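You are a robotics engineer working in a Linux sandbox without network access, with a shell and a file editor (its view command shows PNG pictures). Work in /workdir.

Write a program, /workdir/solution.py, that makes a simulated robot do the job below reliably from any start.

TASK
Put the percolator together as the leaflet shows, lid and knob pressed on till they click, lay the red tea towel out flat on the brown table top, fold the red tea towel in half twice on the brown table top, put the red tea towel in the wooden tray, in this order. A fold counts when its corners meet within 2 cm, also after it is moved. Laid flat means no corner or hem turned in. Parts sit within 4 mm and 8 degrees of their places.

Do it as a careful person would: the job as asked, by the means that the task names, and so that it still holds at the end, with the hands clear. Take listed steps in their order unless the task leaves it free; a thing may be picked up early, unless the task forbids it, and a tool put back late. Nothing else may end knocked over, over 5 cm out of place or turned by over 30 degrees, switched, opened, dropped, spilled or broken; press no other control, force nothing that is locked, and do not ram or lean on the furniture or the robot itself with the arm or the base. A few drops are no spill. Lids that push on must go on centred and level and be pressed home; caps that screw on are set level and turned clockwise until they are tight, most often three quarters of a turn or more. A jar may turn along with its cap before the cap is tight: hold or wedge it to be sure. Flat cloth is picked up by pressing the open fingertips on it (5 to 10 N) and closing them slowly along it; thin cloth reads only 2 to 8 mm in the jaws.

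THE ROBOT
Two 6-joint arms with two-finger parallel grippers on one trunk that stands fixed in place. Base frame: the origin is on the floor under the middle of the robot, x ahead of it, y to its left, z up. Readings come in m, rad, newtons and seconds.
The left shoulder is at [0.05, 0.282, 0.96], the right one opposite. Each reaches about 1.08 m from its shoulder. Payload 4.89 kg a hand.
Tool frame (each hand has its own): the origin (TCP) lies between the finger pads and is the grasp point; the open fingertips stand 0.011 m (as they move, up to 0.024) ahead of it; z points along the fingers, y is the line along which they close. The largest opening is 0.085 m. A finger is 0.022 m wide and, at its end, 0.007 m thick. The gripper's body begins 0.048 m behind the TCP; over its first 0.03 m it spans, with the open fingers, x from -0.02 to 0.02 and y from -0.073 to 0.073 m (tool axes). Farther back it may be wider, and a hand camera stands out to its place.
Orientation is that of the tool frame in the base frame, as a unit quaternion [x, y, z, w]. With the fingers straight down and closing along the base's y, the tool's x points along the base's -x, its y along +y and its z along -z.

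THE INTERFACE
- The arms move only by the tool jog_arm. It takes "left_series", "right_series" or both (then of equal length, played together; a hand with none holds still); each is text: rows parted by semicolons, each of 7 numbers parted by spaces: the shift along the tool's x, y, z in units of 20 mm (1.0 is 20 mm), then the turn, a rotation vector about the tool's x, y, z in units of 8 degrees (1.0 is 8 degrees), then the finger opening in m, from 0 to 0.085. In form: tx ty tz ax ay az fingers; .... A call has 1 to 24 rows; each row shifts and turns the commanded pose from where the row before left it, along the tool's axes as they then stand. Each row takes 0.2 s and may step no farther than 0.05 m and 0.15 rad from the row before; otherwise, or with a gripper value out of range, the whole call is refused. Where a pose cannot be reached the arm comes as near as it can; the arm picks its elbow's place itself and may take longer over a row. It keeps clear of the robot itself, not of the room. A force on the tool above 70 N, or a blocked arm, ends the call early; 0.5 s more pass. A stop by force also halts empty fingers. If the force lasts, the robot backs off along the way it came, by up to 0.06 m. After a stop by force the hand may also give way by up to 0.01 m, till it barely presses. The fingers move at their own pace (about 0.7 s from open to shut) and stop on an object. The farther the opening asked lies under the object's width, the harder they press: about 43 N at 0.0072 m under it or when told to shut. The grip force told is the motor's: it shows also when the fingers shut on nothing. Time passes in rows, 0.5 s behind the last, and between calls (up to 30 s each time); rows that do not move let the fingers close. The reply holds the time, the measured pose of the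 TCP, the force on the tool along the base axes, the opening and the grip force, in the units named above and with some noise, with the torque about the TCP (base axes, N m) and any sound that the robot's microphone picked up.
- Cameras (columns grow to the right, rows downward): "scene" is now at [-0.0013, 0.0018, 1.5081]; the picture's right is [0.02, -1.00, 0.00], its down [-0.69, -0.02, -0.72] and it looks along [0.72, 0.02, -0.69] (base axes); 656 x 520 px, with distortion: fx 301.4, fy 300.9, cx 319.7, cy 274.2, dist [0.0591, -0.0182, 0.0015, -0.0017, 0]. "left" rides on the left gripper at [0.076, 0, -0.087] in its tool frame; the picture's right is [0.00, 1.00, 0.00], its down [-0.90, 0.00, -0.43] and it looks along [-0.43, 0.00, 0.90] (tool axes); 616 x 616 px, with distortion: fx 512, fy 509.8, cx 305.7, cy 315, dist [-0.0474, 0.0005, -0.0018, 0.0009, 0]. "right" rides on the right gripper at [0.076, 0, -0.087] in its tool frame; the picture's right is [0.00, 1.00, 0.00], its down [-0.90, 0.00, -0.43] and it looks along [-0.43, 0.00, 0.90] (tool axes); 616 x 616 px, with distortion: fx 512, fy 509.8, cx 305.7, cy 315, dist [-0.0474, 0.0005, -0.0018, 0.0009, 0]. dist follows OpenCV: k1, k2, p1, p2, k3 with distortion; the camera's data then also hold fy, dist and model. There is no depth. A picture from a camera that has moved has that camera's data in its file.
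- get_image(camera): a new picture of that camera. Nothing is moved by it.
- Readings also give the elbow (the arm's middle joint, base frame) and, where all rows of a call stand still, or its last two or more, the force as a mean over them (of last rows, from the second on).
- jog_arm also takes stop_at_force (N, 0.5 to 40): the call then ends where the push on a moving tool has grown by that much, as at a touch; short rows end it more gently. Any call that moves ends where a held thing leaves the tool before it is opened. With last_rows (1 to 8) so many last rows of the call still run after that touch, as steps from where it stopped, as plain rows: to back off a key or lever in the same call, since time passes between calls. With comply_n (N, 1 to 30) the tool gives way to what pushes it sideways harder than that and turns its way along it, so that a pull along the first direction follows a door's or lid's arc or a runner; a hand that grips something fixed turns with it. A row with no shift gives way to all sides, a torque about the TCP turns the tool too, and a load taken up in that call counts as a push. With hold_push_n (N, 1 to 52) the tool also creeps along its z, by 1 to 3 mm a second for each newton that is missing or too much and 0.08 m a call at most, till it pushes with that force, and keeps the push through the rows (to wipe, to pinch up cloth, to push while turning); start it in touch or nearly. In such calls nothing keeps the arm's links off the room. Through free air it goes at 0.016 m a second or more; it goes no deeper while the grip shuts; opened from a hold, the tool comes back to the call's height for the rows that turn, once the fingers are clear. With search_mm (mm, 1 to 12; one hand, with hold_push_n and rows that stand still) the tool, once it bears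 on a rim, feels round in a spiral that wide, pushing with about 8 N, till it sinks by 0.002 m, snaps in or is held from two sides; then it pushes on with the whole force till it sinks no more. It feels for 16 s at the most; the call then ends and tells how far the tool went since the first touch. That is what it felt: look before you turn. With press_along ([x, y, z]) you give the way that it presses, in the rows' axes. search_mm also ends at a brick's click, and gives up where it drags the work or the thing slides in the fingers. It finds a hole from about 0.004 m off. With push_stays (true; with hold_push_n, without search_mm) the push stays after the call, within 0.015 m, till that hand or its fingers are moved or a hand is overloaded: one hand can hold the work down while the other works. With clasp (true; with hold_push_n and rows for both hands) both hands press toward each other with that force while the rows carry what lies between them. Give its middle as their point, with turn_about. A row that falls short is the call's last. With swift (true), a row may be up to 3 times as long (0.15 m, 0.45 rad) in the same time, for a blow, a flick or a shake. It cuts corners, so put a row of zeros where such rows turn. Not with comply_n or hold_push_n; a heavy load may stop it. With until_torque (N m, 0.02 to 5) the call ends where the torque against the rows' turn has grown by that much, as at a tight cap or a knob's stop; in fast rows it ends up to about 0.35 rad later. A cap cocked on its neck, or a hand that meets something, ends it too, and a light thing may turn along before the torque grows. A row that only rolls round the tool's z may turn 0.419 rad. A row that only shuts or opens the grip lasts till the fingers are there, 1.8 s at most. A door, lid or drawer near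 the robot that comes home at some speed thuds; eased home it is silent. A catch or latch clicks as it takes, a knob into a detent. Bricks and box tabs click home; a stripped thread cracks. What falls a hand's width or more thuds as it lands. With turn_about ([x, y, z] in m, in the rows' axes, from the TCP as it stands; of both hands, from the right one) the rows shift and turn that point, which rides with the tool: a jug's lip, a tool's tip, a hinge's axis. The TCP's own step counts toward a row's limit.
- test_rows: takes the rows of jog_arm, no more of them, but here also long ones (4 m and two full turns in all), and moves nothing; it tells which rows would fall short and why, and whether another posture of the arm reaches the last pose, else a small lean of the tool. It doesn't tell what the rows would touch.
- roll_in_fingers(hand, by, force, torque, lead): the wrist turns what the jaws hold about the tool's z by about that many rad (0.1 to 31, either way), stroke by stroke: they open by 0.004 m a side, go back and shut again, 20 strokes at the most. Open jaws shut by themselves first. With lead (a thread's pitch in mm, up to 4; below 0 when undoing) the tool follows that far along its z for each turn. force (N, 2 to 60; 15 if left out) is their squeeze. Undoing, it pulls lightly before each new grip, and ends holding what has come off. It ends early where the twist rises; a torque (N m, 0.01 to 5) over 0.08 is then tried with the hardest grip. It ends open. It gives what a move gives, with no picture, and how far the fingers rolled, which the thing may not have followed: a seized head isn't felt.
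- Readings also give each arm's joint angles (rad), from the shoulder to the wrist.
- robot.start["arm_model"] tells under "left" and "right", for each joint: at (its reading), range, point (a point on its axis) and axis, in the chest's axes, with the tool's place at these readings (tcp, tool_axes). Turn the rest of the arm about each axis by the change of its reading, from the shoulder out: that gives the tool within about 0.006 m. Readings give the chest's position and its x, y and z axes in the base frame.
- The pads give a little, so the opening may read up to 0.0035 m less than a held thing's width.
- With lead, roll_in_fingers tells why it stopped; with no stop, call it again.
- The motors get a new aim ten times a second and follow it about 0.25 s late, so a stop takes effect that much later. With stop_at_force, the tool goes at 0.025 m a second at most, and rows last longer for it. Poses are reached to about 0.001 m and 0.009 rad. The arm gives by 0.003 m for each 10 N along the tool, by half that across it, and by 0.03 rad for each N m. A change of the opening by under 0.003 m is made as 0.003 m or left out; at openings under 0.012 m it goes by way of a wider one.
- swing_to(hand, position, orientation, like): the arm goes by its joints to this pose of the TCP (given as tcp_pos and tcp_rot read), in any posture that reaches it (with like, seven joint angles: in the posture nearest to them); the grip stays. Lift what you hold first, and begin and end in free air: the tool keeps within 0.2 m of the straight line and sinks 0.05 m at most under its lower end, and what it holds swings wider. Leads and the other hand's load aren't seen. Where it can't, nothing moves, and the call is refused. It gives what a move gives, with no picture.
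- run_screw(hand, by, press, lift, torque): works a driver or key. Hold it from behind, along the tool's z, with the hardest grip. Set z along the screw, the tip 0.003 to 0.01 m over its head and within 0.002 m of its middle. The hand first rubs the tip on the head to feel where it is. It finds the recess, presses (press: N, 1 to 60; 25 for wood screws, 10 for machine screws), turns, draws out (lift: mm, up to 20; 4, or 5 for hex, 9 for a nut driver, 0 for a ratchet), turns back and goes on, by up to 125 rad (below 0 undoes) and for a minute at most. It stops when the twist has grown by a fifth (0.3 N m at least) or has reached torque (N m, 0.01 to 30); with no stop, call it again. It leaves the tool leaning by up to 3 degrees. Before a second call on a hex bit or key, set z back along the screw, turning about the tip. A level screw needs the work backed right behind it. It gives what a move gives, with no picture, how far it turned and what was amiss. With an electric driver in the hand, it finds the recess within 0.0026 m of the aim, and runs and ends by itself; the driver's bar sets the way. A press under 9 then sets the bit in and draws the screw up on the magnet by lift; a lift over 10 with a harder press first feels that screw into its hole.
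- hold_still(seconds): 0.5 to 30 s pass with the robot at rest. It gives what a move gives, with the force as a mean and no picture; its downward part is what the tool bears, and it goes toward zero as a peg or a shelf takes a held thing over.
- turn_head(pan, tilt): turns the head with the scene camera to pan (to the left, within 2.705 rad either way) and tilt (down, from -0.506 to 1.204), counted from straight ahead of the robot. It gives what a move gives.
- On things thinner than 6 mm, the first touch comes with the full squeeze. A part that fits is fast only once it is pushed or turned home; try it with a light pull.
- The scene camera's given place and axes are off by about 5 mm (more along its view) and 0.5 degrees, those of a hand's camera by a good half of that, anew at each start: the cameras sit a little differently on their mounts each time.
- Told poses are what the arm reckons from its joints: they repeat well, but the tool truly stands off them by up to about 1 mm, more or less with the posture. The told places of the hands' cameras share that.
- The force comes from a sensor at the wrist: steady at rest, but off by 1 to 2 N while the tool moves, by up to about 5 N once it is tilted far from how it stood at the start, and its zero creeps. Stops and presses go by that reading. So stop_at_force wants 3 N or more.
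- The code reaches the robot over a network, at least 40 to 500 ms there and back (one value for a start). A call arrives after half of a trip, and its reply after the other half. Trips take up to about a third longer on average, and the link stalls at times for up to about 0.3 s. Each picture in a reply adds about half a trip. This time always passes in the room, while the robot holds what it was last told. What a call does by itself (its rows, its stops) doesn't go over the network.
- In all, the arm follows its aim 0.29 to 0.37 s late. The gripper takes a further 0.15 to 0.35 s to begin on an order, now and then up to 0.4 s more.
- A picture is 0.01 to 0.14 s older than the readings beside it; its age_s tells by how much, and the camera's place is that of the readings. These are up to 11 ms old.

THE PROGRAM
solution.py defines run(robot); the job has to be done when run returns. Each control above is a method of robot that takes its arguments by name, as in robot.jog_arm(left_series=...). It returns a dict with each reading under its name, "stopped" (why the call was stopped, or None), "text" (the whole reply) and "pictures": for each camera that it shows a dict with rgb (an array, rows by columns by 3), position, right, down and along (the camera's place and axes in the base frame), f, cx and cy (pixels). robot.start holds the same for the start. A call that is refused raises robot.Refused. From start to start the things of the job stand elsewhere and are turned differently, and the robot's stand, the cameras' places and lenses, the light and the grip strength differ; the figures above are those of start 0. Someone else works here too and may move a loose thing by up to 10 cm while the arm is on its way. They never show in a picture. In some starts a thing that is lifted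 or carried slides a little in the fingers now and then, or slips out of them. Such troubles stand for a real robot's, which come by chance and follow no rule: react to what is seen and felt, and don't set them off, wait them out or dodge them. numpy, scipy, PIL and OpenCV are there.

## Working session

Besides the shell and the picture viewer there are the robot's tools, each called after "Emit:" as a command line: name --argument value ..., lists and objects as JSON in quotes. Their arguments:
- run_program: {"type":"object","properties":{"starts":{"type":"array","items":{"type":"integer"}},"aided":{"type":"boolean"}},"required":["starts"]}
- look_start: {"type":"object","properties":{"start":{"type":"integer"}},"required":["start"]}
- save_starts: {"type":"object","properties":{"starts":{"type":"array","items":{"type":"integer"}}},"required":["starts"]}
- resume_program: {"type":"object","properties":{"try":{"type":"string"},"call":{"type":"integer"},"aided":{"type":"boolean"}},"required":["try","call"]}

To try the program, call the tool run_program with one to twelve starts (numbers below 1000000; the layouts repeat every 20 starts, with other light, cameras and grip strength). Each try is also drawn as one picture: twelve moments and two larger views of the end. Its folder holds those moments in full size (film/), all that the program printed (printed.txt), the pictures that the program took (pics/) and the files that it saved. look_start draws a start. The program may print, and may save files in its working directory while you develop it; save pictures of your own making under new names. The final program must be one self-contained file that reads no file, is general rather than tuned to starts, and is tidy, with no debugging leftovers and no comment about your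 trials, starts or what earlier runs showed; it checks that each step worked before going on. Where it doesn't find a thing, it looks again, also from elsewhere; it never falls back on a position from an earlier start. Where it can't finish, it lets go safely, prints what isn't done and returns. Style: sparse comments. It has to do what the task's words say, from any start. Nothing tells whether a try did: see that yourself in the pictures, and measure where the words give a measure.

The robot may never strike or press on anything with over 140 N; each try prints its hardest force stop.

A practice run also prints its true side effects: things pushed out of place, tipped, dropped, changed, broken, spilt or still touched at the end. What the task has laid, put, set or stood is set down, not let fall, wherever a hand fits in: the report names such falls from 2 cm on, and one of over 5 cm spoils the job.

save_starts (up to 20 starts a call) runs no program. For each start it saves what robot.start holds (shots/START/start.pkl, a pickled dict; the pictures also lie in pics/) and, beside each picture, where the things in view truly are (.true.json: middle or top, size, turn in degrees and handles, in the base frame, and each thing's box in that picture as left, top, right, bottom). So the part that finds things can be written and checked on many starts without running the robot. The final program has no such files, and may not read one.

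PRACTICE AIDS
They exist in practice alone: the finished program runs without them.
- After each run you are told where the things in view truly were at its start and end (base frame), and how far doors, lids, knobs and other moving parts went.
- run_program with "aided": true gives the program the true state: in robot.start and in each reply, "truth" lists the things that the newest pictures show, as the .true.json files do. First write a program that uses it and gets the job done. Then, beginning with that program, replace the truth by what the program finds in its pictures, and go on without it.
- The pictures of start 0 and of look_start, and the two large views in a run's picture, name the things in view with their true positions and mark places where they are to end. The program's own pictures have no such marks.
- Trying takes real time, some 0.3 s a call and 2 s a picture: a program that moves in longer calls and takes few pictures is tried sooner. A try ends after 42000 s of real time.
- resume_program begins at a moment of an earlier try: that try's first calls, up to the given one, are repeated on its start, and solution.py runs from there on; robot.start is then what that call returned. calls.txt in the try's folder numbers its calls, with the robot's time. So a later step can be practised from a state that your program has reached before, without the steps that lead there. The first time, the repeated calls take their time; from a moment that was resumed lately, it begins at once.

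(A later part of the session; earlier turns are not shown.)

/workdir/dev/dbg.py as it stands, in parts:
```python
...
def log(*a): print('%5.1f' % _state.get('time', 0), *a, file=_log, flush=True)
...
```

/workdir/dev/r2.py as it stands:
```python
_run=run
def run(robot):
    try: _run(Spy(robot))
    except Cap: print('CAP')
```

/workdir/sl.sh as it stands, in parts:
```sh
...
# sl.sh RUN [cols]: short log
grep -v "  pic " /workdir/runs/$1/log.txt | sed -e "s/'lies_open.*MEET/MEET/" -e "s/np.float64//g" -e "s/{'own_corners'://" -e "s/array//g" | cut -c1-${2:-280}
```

Emit:
run_program --starts '[112,113,114,115,116,117,118,119,120,121,122,123]' --aided true

```text
start 112: the program ran to its end; ended at 803 s after 433 calls; force stops 0; side effects: perc towel is still touched; picture: runs/037_start112/film.png
truly, at the start (base frame, m): percolator pot middle [0.906, -0.162, 0.802], turned -8.0 degrees; pump stem middle [0.942, -0.294, 0.798], turned 150.0 degrees; grounds basket middle [0.794, -0.286, 0.759], turned 161.0 degrees; spreader disc middle [0.751, -0.18, 0.747], turned -73.0 degrees; percolator lid middle [0.683, -0.287, 0.754], turned -166.0 degrees; lid knob middle [0.848, -0.389, 0.753], turned 48.0 degrees; red tea towel middle [0.842, 0.127, 0.758], its own corners [[0.746, 0.125, 0.744], [0.837, 0.179, 0.747], [0.995, 0.202, 0.741], [0.849, 0.03, 0.742]], 30% lying open; brown table top top [0.91, 0.1, 0.74], turned -90.0 degrees; wooden tray inside top [0.938, 0.429, 0.744], turned -63.0 degrees
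truly, at the end (base frame, m): percolator pot middle [0.852, -0.46, 0.802], turned -8.0 degrees; percolator lid middle [0.849, -0.46, 0.873], turned -161.0 degrees; lid knob middle [0.849, -0.46, 0.89], turned 62.0 degrees; red tea towel middle [0.565, -0.012, 0.992], its own corners [[0.519, 0.153, 0.985], [0.602, 0.145, 0.876], [0.541, -0.18, 1.021], [0.524, -0.149, 1.02]], 20% lying open; brown table top top [0.91, 0.1, 0.74], turned -90.0 degrees; wooden tray inside top [0.938, 0.429, 0.744], turned -63.0 degrees
CAP

start 113: the program ran to its end; ended at 643 s after 333 calls; force stops 0; side effects: none; picture: runs/037_start113/film.png
truly, at the start (base frame, m): percolator pot middle [0.844, -0.103, 0.802], turned -6.0 degrees; pump stem middle [0.876, 0.006, 0.798], turned 115.0 degrees; grounds basket middle [0.672, -0.21, 0.759], turned -80.0 degrees; spreader disc middle [0.84, -0.289, 0.747], turned -16.0 degrees; percolator lid middle [0.677, -0.072, 0.754], turned 78.0 degrees; lid knob middle [0.695, -0.29, 0.753], turned -128.0 degrees; red tea towel middle [0.938, 0.18, 0.758], its own corners [[0.842, 0.189, 0.741], [0.946, 0.221, 0.741], [1.087, 0.255, 0.741], [0.928, 0.081, 0.741]], 31% lying open; brown table top top [0.91, 0.2, 0.74], turned -90.0 degrees; wooden tray inside top [0.823, 0.461, 0.744], turned -115.0 degrees; wooden tray middle [0.823, 0.461, 0.755], turned -115.0 degrees
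truly, at the end (base frame, m): percolator pot middle [0.845, -0.103, 0.802], turned -6.0 degrees; percolator lid middle [0.843, -0.102, 0.873], turned 71.0 degrees; lid knob middle [0.843, -0.102, 0.89], turned -115.0 degrees; red tea towel middle [0.805, 0.47, 0.749], its own corners [[0.698, 0.437, 0.748], [0.69, 0.439, 0.747], [0.689, 0.438, 0.745], [0.699, 0.443, 0.753]], 26% lying open; brown table top top [0.91, 0.2, 0.74], turned -90.0 degrees; wooden tray inside top [0.823, 0.461, 0.744], turned -115.0 degrees; leaflet middle [1.112, -0.25, 0.873], turned -90.0 degrees; wooden tray middle [0.823, 0.461, 0.755], turned -115.0 degrees
Done.

start 114: the program ran to its end; ended at 801 s after 434 calls; force stops 0; side effects: perc towel is still touched; picture: runs/037_start114/film.png
truly, at the start (base frame, m): percolator pot middle [0.901, -0.19, 0.802], turned -12.0 degrees; pump stem middle [0.8, -0.059, 0.798], turned 68.0 degrees; grounds basket middle [0.863, -0.368, 0.759], turned 123.0 degrees; spreader disc middle [0.701, -0.041, 0.747], turned -87.0 degrees; percolator lid middle [0.709, -0.294, 0.754], turned -127.0 degrees; lid knob middle [0.875, -0.08, 0.753], turned -176.0 degrees; red tea towel middle [0.877, 0.115, 0.761], its own corners [[0.785, 0.114, 0.741], [0.883, 0.157, 0.745], [1.016, 0.194, 0.741], [0.861, 0.042, 0.741]], 25% lying open; brown table top top [0.91, 0.15, 0.74], turned -90.0 degrees; wooden tray inside top [0.841, 0.376, 0.744], turned -98.0 degrees; wooden tray middle [0.841, 0.376, 0.755], turned -98.0 degrees
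truly, at the end (base frame, m): percolator pot middle [0.853, -0.446, 0.802], turned -11.0 degrees; red tea towel middle [0.836, -0.018, 0.745], its own corners [[0.702, 0.184, 0.741], [0.903, 0.177, 0.744], [0.868, -0.187, 0.755], [0.738, -0.226, 0.741]], 72% lying open; wooden tray inside top [0.841, 0.376, 0.744], turned -98.0 degrees; wooden tray middle [0.841, 0.376, 0.755], turned -98.0 degrees; leaflet middle [1.117, -0.298, 0.873], turned -91.0 degrees
CAP

start 115: the program ran to its end; ended at 803 s after 472 calls; force stops 0; side effects: perc towel is still touched; picture: runs/037_start115/film.png
truly, at the start (base frame, m): percolator pot middle [0.802, -0.204, 0.802], turned 174.0 degrees; pump stem middle [0.657, 0.053, 0.798], turned -151.0 degrees; grounds basket middle [0.888, -0.45, 0.759], turned -70.0 degrees; spreader disc middle [0.685, -0.053, 0.747], turned 28.0 degrees; percolator lid middle [0.725, -0.394, 0.754], turned 33.0 degrees; lid knob middle [0.671, -0.207, 0.753], turned -172.0 degrees; red tea towel middle [0.901, 0.158, 0.759], its own corners [[0.801, 0.152, 0.741], [0.894, 0.202, 0.741], [1.053, 0.233, 0.741], [0.909, 0.085, 0.741]], 28% lying open; brown table top top [0.91, 0.1, 0.74], turned -90.0 degrees; wooden tray inside top [0.802, 0.432, 0.744], turned -86.0 degrees; wooden tray middle [0.802, 0.432, 0.755], turned -86.0 degrees
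truly, at the end (base frame, m): percolator pot middle [0.802, -0.46, 0.802], turned 174.0 degrees; percolator lid middle [0.805, -0.461, 0.873], turned 46.0 degrees; lid knob middle [0.805, -0.461, 0.89], turned -176.0 degrees; red tea towel middle [0.563, -0.013, 0.945], its own corners [[0.565, -0.23, 0.837], [0.533, -0.188, 1.008], [0.551, 0.202, 1.016], [0.559, 0.177, 0.82]], 12% lying open; wooden tray inside top [0.802, 0.432, 0.744], turned -86.0 degrees
CAP

start 116: the program ran to its end; ended at 790 s after 407 calls; force stops 0; side effects: none; picture: runs/037_start116/film.png
truly, at the start (base frame, m): percolator pot middle [0.821, -0.121, 0.802], turned -7.0 degrees; pump stem middle [0.646, -0.084, 0.798], turned -56.0 degrees; grounds basket middle [0.794, -0.273, 0.759], turned 162.0 degrees; spreader disc middle [0.901, -0.367, 0.747], turned 55.0 degrees; percolator lid middle [0.67, -0.258, 0.754], turned -27.0 degrees; lid knob middle [0.769, -0.405, 0.753], turned 76.0 degrees; red tea towel middle [0.88, 0.064, 0.756], its own corners [[0.806, 0.121, 0.741], [0.907, 0.094, 0.743], [1.058, 0.054, 0.741], [0.842, -0.041, 0.741]], 31% lying open; brown table top top [0.91, 0.1, 0.74], turned -90.0 degrees; wooden tray inside top [0.894, 0.363, 0.744], turned -64.0 degrees; wooden tray middle [0.894, 0.363, 0.755], turned -64.0 degrees
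truly, at the end (base frame, m): percolator pot middle [0.822, -0.121, 0.802], turned -6.0 degrees; percolator lid middle [0.819, -0.121, 0.873], turned -19.0 degrees; lid knob middle [0.819, -0.121, 0.89], turned 98.0 degrees; red tea towel middle [0.882, 0.359, 0.749], its own corners [[0.827, 0.266, 0.757], [0.828, 0.262, 0.745], [0.824, 0.253, 0.758], [0.833, 0.262, 0.756]], 27% lying open; brown table top top [0.91, 0.1, 0.74], turned -90.0 degrees; wooden tray inside top [0.894, 0.363, 0.744], turned -64.0 degrees; leaflet middle [1.063, -0.286, 0.873], turned -89.0 degrees
Done.

start 117: the program ran to its end; ended at 802 s after 441 calls; force stops 0; side effects: perc towel is still touched; picture: runs/037_start117/film.png
truly, at the start (base frame, m): percolator pot middle [0.894, -0.135, 0.802], turned -147.0 degrees; pump stem middle [0.918, -0.358, 0.798], turned 56.0 degrees; grounds basket middle [0.71, -0.087, 0.759], turned -144.0 degrees; spreader disc middle [0.736, -0.246, 0.747], turned -51.0 degrees; percolator lid middle [0.677, -0.37, 0.754], turned 42.0 degrees; lid knob middle [0.899, -0.291, 0.753], turned -2.0 degrees; red tea towel middle [0.909, 0.109, 0.757], its own corners [[0.831, 0.133, 0.741], [0.924, 0.156, 0.741], [1.052, 0.149, 0.741], [0.969, -0.046, 0.741]], 30% lying open; brown table top top [0.91, 0.1, 0.74], turned -90.0 degrees; wooden tray inside top [0.823, 0.402, 0.744], turned -91.0 degrees
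truly, at the end (base frame, m): percolator pot middle [0.847, -0.461, 0.802], turned -148.0 degrees; percolator lid middle [0.849, -0.46, 0.873], turned 55.0 degrees; lid knob middle [0.849, -0.46, 0.89], turned 7.0 degrees; red tea towel middle [0.671, -0.031, 0.741], its own corners [[0.579, 0.108, 0.726], [0.58, -0.167, 0.725], [0.579, -0.169, 0.729], [0.574, 0.107, 0.73]], 50% lying open
CAP

start 118: the program ran to its end; ended at 800 s after 422 calls; force stops 0; side effects: perc towel is still touched; picture: runs/037_start118/film.png
truly, at the start (base frame, m): percolator pot middle [0.899, -0.135, 0.802], turned 59.0 degrees; pump stem middle [0.892, -0.412, 0.798], turned -172.0 degrees; grounds basket middle [0.674, -0.03, 0.759], turned -79.0 degrees; spreader disc middle [0.752, -0.062, 0.747], turned 90.0 degrees; percolator lid middle [0.685, -0.275, 0.754], turned -60.0 degrees; lid knob middle [0.753, -0.142, 0.753], turned 94.0 degrees; red tea towel middle [0.848, 0.111, 0.759], its own corners [[0.775, 0.118, 0.741], [0.865, 0.155, 0.744], [0.99, 0.15, 0.741], [0.84, -0.001, 0.741]], 27% lying open; wooden tray inside top [0.835, 0.462, 0.744], turned -103.0 degrees; wooden tray middle [0.835, 0.462, 0.755], turned -103.0 degrees
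truly, at the end (base frame, m): red tea towel middle [0.852, -0.009, 0.746], its own corners [[0.867, -0.203, 0.754], [0.749, -0.139, 0.77], [0.883, 0.215, 0.748], [0.732, 0.077, 0.742]], 47% lying open; brown table top top [0.91, 0.1, 0.74], turned -90.0 degrees; wooden tray middle [0.835, 0.462, 0.755], turned -103.0 degrees; leaflet middle [1.106, -0.295, 0.873], turned -88.0 degrees
CAP

start 119: the program ran to its end; ended at 802 s after 420 calls; force stops 0; side effects: perc towel is still touched; picture: runs/037_start119/film.png
truly, at the start (base frame, m): percolator pot middle [0.89, -0.126, 0.802], turned -76.0 degrees; pump stem middle [0.736, -0.314, 0.798], turned -31.0 degrees; grounds basket middle [0.647, -0.228, 0.759], turned 76.0 degrees; spreader disc middle [0.738, -0.066, 0.747], turned 42.0 degrees; percolator lid middle [0.903, -0.369, 0.754], turned 58.0 degrees; lid knob middle [0.816, -0.265, 0.753], turned 61.0 degrees; red tea towel middle [0.872, 0.203, 0.757], its own corners [[0.776, 0.202, 0.741], [0.86, 0.259, 0.743], [1.03, 0.262, 0.741], [0.875, 0.087, 0.741]], 31% lying open; brown table top top [0.91, 0.15, 0.74], turned -90.0 degrees; wooden tray inside top [0.9, 0.527, 0.744], turned -69.0 degrees
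truly, at the end (base frame, m): red tea towel middle [0.748, 0.025, 0.743], its own corners [[0.645, -0.203, 0.742], [0.916, -0.151, 0.741], [0.832, 0.251, 0.741], [0.634, 0.203, 0.745]], 87% lying open; brown table top top [0.91, 0.15, 0.74], turned -90.0 degrees; leaflet middle [1.095, -0.299, 0.873], turned -87.0 degrees; wooden tray middle [0.9, 0.527, 0.755], turned -69.0 degrees
CAP

start 120: the program ran to its end; ended at 800 s after 394 calls; force stops 0; side effects: none; picture: runs/037_start120/film.png
truly, at the start (base frame, m): percolator pot middle [0.918, -0.2, 0.802], turned 0.0 degrees; pump stem middle [0.712, -0.254, 0.798], turned -54.0 degrees; grounds basket middle [0.946, -0.402, 0.759], turned -149.0 degrees; spreader disc middle [0.659, -0.014, 0.747], turned -9.0 degrees; percolator lid middle [0.713, -0.374, 0.754], turned 22.0 degrees; lid knob middle [0.924, -0.32, 0.753], turned 26.0 degrees; red tea towel middle [0.885, 0.067, 0.759], its own corners [[0.805, 0.096, 0.741], [0.902, 0.114, 0.743], [1.059, 0.069, 0.741], [0.885, -0.024, 0.741]], 28% lying open; brown table top top [0.91, 0.1, 0.74], turned -90.0 degrees; wooden tray inside top [0.839, 0.455, 0.744], turned -89.0 degrees
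truly, at the end (base frame, m): percolator pot middle [0.853, -0.458, 0.802], turned 1.0 degrees; percolator lid middle [0.85, -0.458, 0.873], turned 30.0 degrees; lid knob middle [0.85, -0.458, 0.89], turned -3.0 degrees; red tea towel middle [0.834, 0.456, 0.749], its own corners [[0.737, 0.38, 0.747], [0.754, 0.387, 0.752], [0.743, 0.385, 0.751], [0.738, 0.378, 0.749]], 27% lying open; brown table top top [0.91, 0.1, 0.74], turned -90.0 degrees; wooden tray inside top [0.839, 0.455, 0.744], turned -89.0 degrees; wooden tray middle [0.839, 0.455, 0.755], turned -89.0 degrees
CAP

start 121: the program ran to its end; ended at 626 s after 376 calls; force stops 0; side effects: none; picture: runs/037_start121/film.png
truly, at the start (base frame, m): percolator pot middle [0.89, -0.154, 0.802], turned 15.0 degrees; pump stem middle [0.679, -0.368, 0.798], turned 80.0 degrees; grounds basket middle [0.731, -0.15, 0.759], turned -109.0 degrees; spreader disc middle [0.725, -0.057, 0.747], turned 97.0 degrees; percolator lid middle [0.926, -0.351, 0.754], turned 108.0 degrees; lid knob middle [0.683, -0.253, 0.753], turned 30.0 degrees; red tea towel middle [0.915, 0.123, 0.758], its own corners [[0.814, 0.126, 0.741], [0.916, 0.17, 0.741], [1.091, 0.172, 0.741], [0.908, 0.026, 0.741]], 29% lying open; brown table top top [0.91, 0.1, 0.74], turned -90.0 degrees; wooden tray inside top [0.926, 0.482, 0.744], turned -87.0 degrees
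truly, at the end (base frame, m): percolator pot middle [0.891, -0.154, 0.802], turned 15.0 degrees; percolator lid middle [0.888, -0.155, 0.873], turned 122.0 degrees; lid knob middle [0.888, -0.155, 0.89], turned 33.0 degrees; red tea towel middle [0.887, 0.493, 0.748], its own corners [[0.798, 0.43, 0.758], [0.789, 0.423, 0.753], [0.789, 0.422, 0.755], [0.795, 0.428, 0.753]], 27% lying open; brown table top top [0.91, 0.1, 0.74], turned -90.0 degrees; wooden tray inside top [0.926, 0.482, 0.744], turned -87.0 degrees; leaflet middle [1.115, -0.3, 0.873], turned -89.0 degrees
Done.

start 122: the program ran to its end; ended at 90 s after 60 calls; force stops 0; side effects: none; picture: runs/037_start122/film.png
truly, at the start (base frame, m): percolator pot middle [0.853, -0.156, 0.802], turned 73.0 degrees; pump stem middle [0.789, -0.314, 0.798], turned -2.0 degrees; grounds basket middle [0.666, -0.345, 0.759], turned -71.0 degrees; spreader disc middle [0.729, -0.121, 0.747], turned 3.0 degrees; percolator lid middle [0.767, -0.409, 0.754], turned 93.0 degrees; lid knob middle [0.695, -0.249, 0.753], turned 179.0 degrees; red tea towel middle [0.868, 0.134, 0.762], its own corners [[0.782, 0.153, 0.741], [0.883, 0.175, 0.741], [1.019, 0.17, 0.742], [0.856, 0.062, 0.741]], 21% lying open; wooden tray inside top [0.845, 0.449, 0.744], turned -118.0 degrees; wooden tray middle [0.845, 0.449, 0.755], turned -118.0 degrees
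truly, at the end (base frame, m): percolator pot middle [0.853, -0.156, 0.802], turned 73.0 degrees; pump stem middle [0.853, -0.159, 0.802], turned 7.0 degrees; grounds basket middle [0.696, -0.399, 0.764], turned -44.0 degrees; spreader disc middle [0.729, -0.121, 0.747], turned 3.0 degrees; percolator lid middle [0.768, -0.409, 0.754], turned 93.0 degrees; lid knob middle [0.695, -0.249, 0.753], turned 179.0 degrees; red tea towel middle [0.868, 0.134, 0.762], its own corners [[0.782, 0.153, 0.741], [0.883, 0.175, 0.741], [1.019, 0.17, 0.742], [0.856, 0.062, 0.741]], 21% lying open; brown table top top [0.91, 0.1, 0.74], turned -90.0 degrees; wooden tray inside top [0.845, 0.449, 0.744], turned -118.0 degrees; wooden tray middle [0.845, 0.449, 0.755], turned -118.0 degrees; leaflet middle [1.114, -0.295, 0.873], turned -88.0 degrees
Stopped: the basket was not found standing on the table. Not done: the percolator is put together; the towel lies folded in the tray; the percolator is back in its place.

start 123: the program ran to its end; ended at 800 s after 447 calls; force stops 0; side effects: none; picture: runs/037_start123/film.png
truly, at the start (base frame, m): percolator pot middle [0.928, -0.189, 0.802], turned -78.0 degrees; pump stem middle [0.8, -0.069, 0.798], turned -72.0 degrees; grounds basket middle [0.894, -0.329, 0.759], turned -173.0 degrees; spreader disc middle [0.698, -0.061, 0.747], turned -41.0 degrees; percolator lid middle [0.686, -0.38, 0.754], turned -41.0 degrees; lid knob middle [0.809, -0.163, 0.753], turned -136.0 degrees; red tea towel middle [0.848, 0.129, 0.758], its own corners [[0.765, 0.14, 0.741], [0.853, 0.179, 0.741], [0.994, 0.188, 0.741], [0.893, 0.044, 0.741]], 29% lying open; wooden tray inside top [0.886, 0.357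, 0.744], turned -92.0 degrees; wooden tray middle [0.886, 0.357, 0.755], turned -92.0 degrees
truly, at the end (base frame, m): percolator pot middle [0.851, -0.462, 0.802], turned -78.0 degrees; percolator lid middle [0.851, -0.459, 0.873], turned -30.0 degrees; red tea towel middle [0.781, -0.004, 0.741], its own corners [[0.919, -0.212, 0.741], [0.644, -0.211, 0.741], [0.644, 0.207, 0.741], [0.897, 0.182, 0.741]], 100% lying open; brown table top top [0.91, 0.1, 0.74], turned -90.0 degrees; wooden tray middle [0.886, 0.357, 0.755], turned -92.0 degrees
CAP
```

```bash
cd /workdir; cat > flow.sh <<'E'
#!/bin/bash
# flow.sh RUNNO : one line of steps per start
cd /workdir; for d in runs/$1_*; do python3 - $d <<'P'
import sys,re
o=[]
for l in open(sys.argv[1]+'/log.txt'):
    w=l.split(); 
    if len(w)<2: continue
    t=w[0].split('.')[0]; k=w[1]
    if k=='==' and w[2] in('first','second'): o.append('| %s %s'%(t,w[2][0].upper()+w[2][1:3]))
    elif k=='==' and w[2]=='hem': o.append('| %s Hem%s'%(t,'FLAT' if w[4]=='True' else 'near' if w[3]=='True' else 'far'))
    elif k=='heap': o.append('| %s heap'%t)
    elif k=='taut': o.append('%.2f'%float(w[2]))
    elif k=='covered': o.append('c'+w[2])
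    elif k=='AGAIN': o.append('!'+'_'.join(w[2:])[:26].replace('the_',''))
    elif k=='flat?' and float(w[2])>0.85: o.append('f'+w[2])
    elif k=='folded?': m=re.search(r'MEET \[(.*)\]',l); o.append('|| %s FOLD[%s]'%(t,m and ','.join(x for x in m.group(1).split() if int(x)<100)))
    elif k=='!!' and 'snap' not in l and 'as much' not in l: o.append('!!'+l.split("[")[1][1:30].replace(' ','_'))
print(sys.argv[1][-4:],' '.join(o))
P
done
E
chmod +x flow.sh; ./flow.sh 037
```

```text
t112 | 152 Fir | 190 Sec 0.42 c0.0 | 261 heap | 281 Fir | 321 Sec 0.38 c0.41 | 371 Sec 0.36 c0.87 | 419 HemFLAT 0.38 f0.999 || 512 FOLD[6,7] !!stopped_in_row_3_(right_hand) || 625 FOLD[3,3,4,4,5,8] || 691 FOLD[6,8,10,10,11,13] | 715 heap | 738 Fir | 776 Sec
t113 | 174 Fir | 215 Sec 0.45 c0.53 | 272 Sec 0.37 c1.0 f0.855 | 323 HemFLAT 0.38 f0.983 || 424 FOLD[4,4] !!stopped_in_row_3_(right_hand) || 548 FOLD[3,5,6,8,9,10] || 616 FOLD[2,8,8,10,12,14]
t114 | 165 heap | 186 Fir | 223 Sec 0.37 c0.4 | 270 Sec 0.38 c0.31 | 316 Sec 0.40 c0.0 | 365 Sec 0.41 c0.01 | 414 Sec 0.36 c0.0 | 459 Sec 0.36 c0.04 | 508 Sec 0.37 c0.0 | 554 Sec !!right_hand_out_of_reach,_appr 0.34 c0.0 | 599 Sec 0.36 c0.0 | 646 Sec 0.37 c0.0 | 693 Sec 0.42 c0.27 | 743 Sec 0.34 c0.88 | 790 HemFLAT
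t115 | 157 heap | 178 Fir | 214 Sec 0.42 c0.08 | 262 Sec 0.32 c0.17 | 306 Sec 0.37 c0.06 | 351 Sec 0.39 c0.35 | 399 Sec 0.39 c0.7 | 446 Sec 0.41 c0.23 | 493 Sec 0.38 c0.87 | 538 Hemnear 0.38 c0.91 | 584 Hemnear 0.38 c0.92 | 630 Hemfar 0.39 c0.73 | 678 Sec 0.43 c0.41 | 726 Sec 0.38 c0.91 | 771 Hemnear 0.37
t116 | 199 Fir | 241 Sec 0.35 c0.26 | 295 Sec 0.40 c0.04 | 347 Sec 0.45 c0.48 | 402 Sec 0.38 c0.96 f0.88 | 453 HemFLAT 0.38 f1.012 || 571 FOLD[2,5] || 691 FOLD[4,6,9,10,11,14] || 759 FOLD[7,12,13,13,13,16]
t117 | 165 Fir | 205 Sec 0.42 c0.49 | 260 Sec 0.33 c1.0 | 310 Hemnear 0.33 c0.99 | 361 Hemnear 0.32 c0.96 | 413 Hemnear 0.33 c0.96 | 465 HemFLAT 0.37 f0.978 | 521 Hemfar 0.38 c1.0 f0.879 | 576 HemFLAT 0.37 f0.966 | 633 Hemfar 0.38 c1.0 f0.889 | 688 HemFLAT 0.38 f0.999 || 791 FOLD[2,4]
t118 | 165 Fir | 203 Sec 0.40 c0.31 | 253 Sec 0.38 c0.23 | 303 Sec 0.43 c0.0 | 354 Sec 0.44 c0.12 | 405 Sec 0.32 c0.24 | 452 Sec 0.29 c0.41 | 509 Fir | 547 Sec 0.34 c0.01 | 608 Fir | 645 Sec 0.45 c0.16 | 697 Sec 0.33 c0.78 | 741 Sec 0.45 c0.31 | 794 Sec
t119 !!heard:_thud',_'stopped_in_row | 185 Fir | 226 Sec 0.33 c0.64 | 276 Sec 0.37 c0.29 | 329 Sec 0.33 c0.89 | 381 HemFLAT 0.35 f0.887 | 439 HemFLAT 0.35 | 496 Hemfar 0.35 c1.0 f0.901 | 552 HemFLAT 0.36 f0.98 | 611 Hemfar 0.38 c1.0 f0.948 | 667 Hemfar 0.38 c1.0 f0.935 | 724 HemFLAT 0.38 f0.859 | 783 Hemfar
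t120 !!stopped_in_row_5_(right_hand) | 219 heap | 255 heap | 278 Fir | 320 Sec 0.38 c0.76 | 378 Sec 0.45 c0.18 | 436 Sec 0.38 c0.95 f0.875 | 490 HemFLAT 0.38 f1.003 || 599 FOLD[8,9] !!stopped_in_row_3_(right_hand) || 727 FOLD[3,5,6,8,12,12]
t121 | 152 heap | 172 Fir | 210 Sec 0.38 c0.97 | 256 HemFLAT 0.34 f0.912 | 304 Hemfar 0.38 c1.0 f0.941 | 353 HemFLAT 0.38 f0.996 || 447 FOLD[3,3] !!stopped_in_row_3_(right_hand) || 535 FOLD[3,6,8,8,11,14] || 602 FOLD[2,6,8,9,12,12]
t122 !!heard:_thud',_'stopped_in_row
t123 | 160 Fir !!left_hand_out_of_reach,_appro | 200 Sec 0.45 c0.51 | 254 Sec 0.33 c1.0 | 301 Hemnear 0.35 c0.92 | 351 HemFLAT 0.39 f0.994 | 406 HemFLAT 0.40 f0.998 | 462 HemFLAT 0.38 f0.996 | 516 HemFLAT 0.38 f0.997 | 570 HemFLAT 0.38 f1.001 | 625 HemFLAT 0.38 f0.992 | 680 HemFLAT 0.39 f0.992 | 737 HemFLAT 0.38 f0.995 | 792 HemFLAT
```

```bash
cd /workdir && ls && wc -l src/*.py && cat full.sh && cat flow.sh
```

```text
big.py
dev
fake.py
flow.sh
full.sh
last.sh
lg.sh
lib.py
mk.sh
mont.py
pics
pics.py
res.py
runs
shots
sl.sh
solution.py
src
src_old10
src_old5
src_old7
src_old8
src_old9
start0
sv.py
t1.py
t10.py
t11.py
t12.py
t13.py
t14.py
t15.py
t16.py
t17.py
t18.py
t2.py
t3.py
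t4.py
t5.py
t6.py
t7.py
t8.py
t9.py
tp.py
truthlib.py
v
vis.py
   96 src/a_geo.py
  131 src/b_eye.py
   94 src/c_parts.py
  135 src/d_rig.py
  308 src/e_pot.py
  253 src/f_cloth.py
  237 src/g_towel.py
  333 src/h_job.py
   24 src/z_run.py
 1611 total
#!/bin/bash
# full.sh CAP : dev build of the whole program
cd /workdir; cat src/[a-z]_*.py dev/dbg.py dev/r2.py > solution.py; echo "CAP=${1:-900}" >> solution.py; python3 -m pyflakes solution.py 2>/dev/null; python3 -c "import ast;ast.parse(open('solution.py').read())"
#!/bin/bash
# flow.sh RUNNO : one line of steps per start
cd /workdir; for d in runs/$1_*; do python3 - $d <<'P'
import sys,re
o=[]
for l in open(sys.argv[1]+'/log.txt'):
    w=l.split(); 
    if len(w)<2: continue
    t=w[0].split('.')[0]; k=w[1]
    if k=='==' and w[2] in('first','second'): o.append('| %s %s'%(t,w[2][0].upper()+w[2][1:3]))
    elif k=='==' and w[2]=='hem': o.append('| %s Hem%s'%(t,'FLAT' if w[4]=='True' else 'near' if w[3]=='True' else 'far'))
    elif k=='heap': o.append('| %s heap'%t)
    elif k=='taut': o.append('%.2f'%float(w[2]))
    elif k=='covered': o.append('c'+w[2])
    elif k=='AGAIN': o.append('!'+'_'.join(w[2:])[:26].replace('the_',''))
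    elif k=='flat?' and float(w[2])>0.85: o.append('f'+w[2])
    elif k=='folded?': m=re.search(r'MEET \[(.*)\]',l); o.append('|| %s FOLD[%s]'%(t,m and ','.join(x for x in m.group(1).split() if int(x)<100)))
    elif k=='!!' and 'snap' not in l and 'as much' not in l: o.append('!!'+l.split("[")[1][1:30].replace(' ','_'))
print(sys.argv[1][-4:],' '.join(o))
P
done
```

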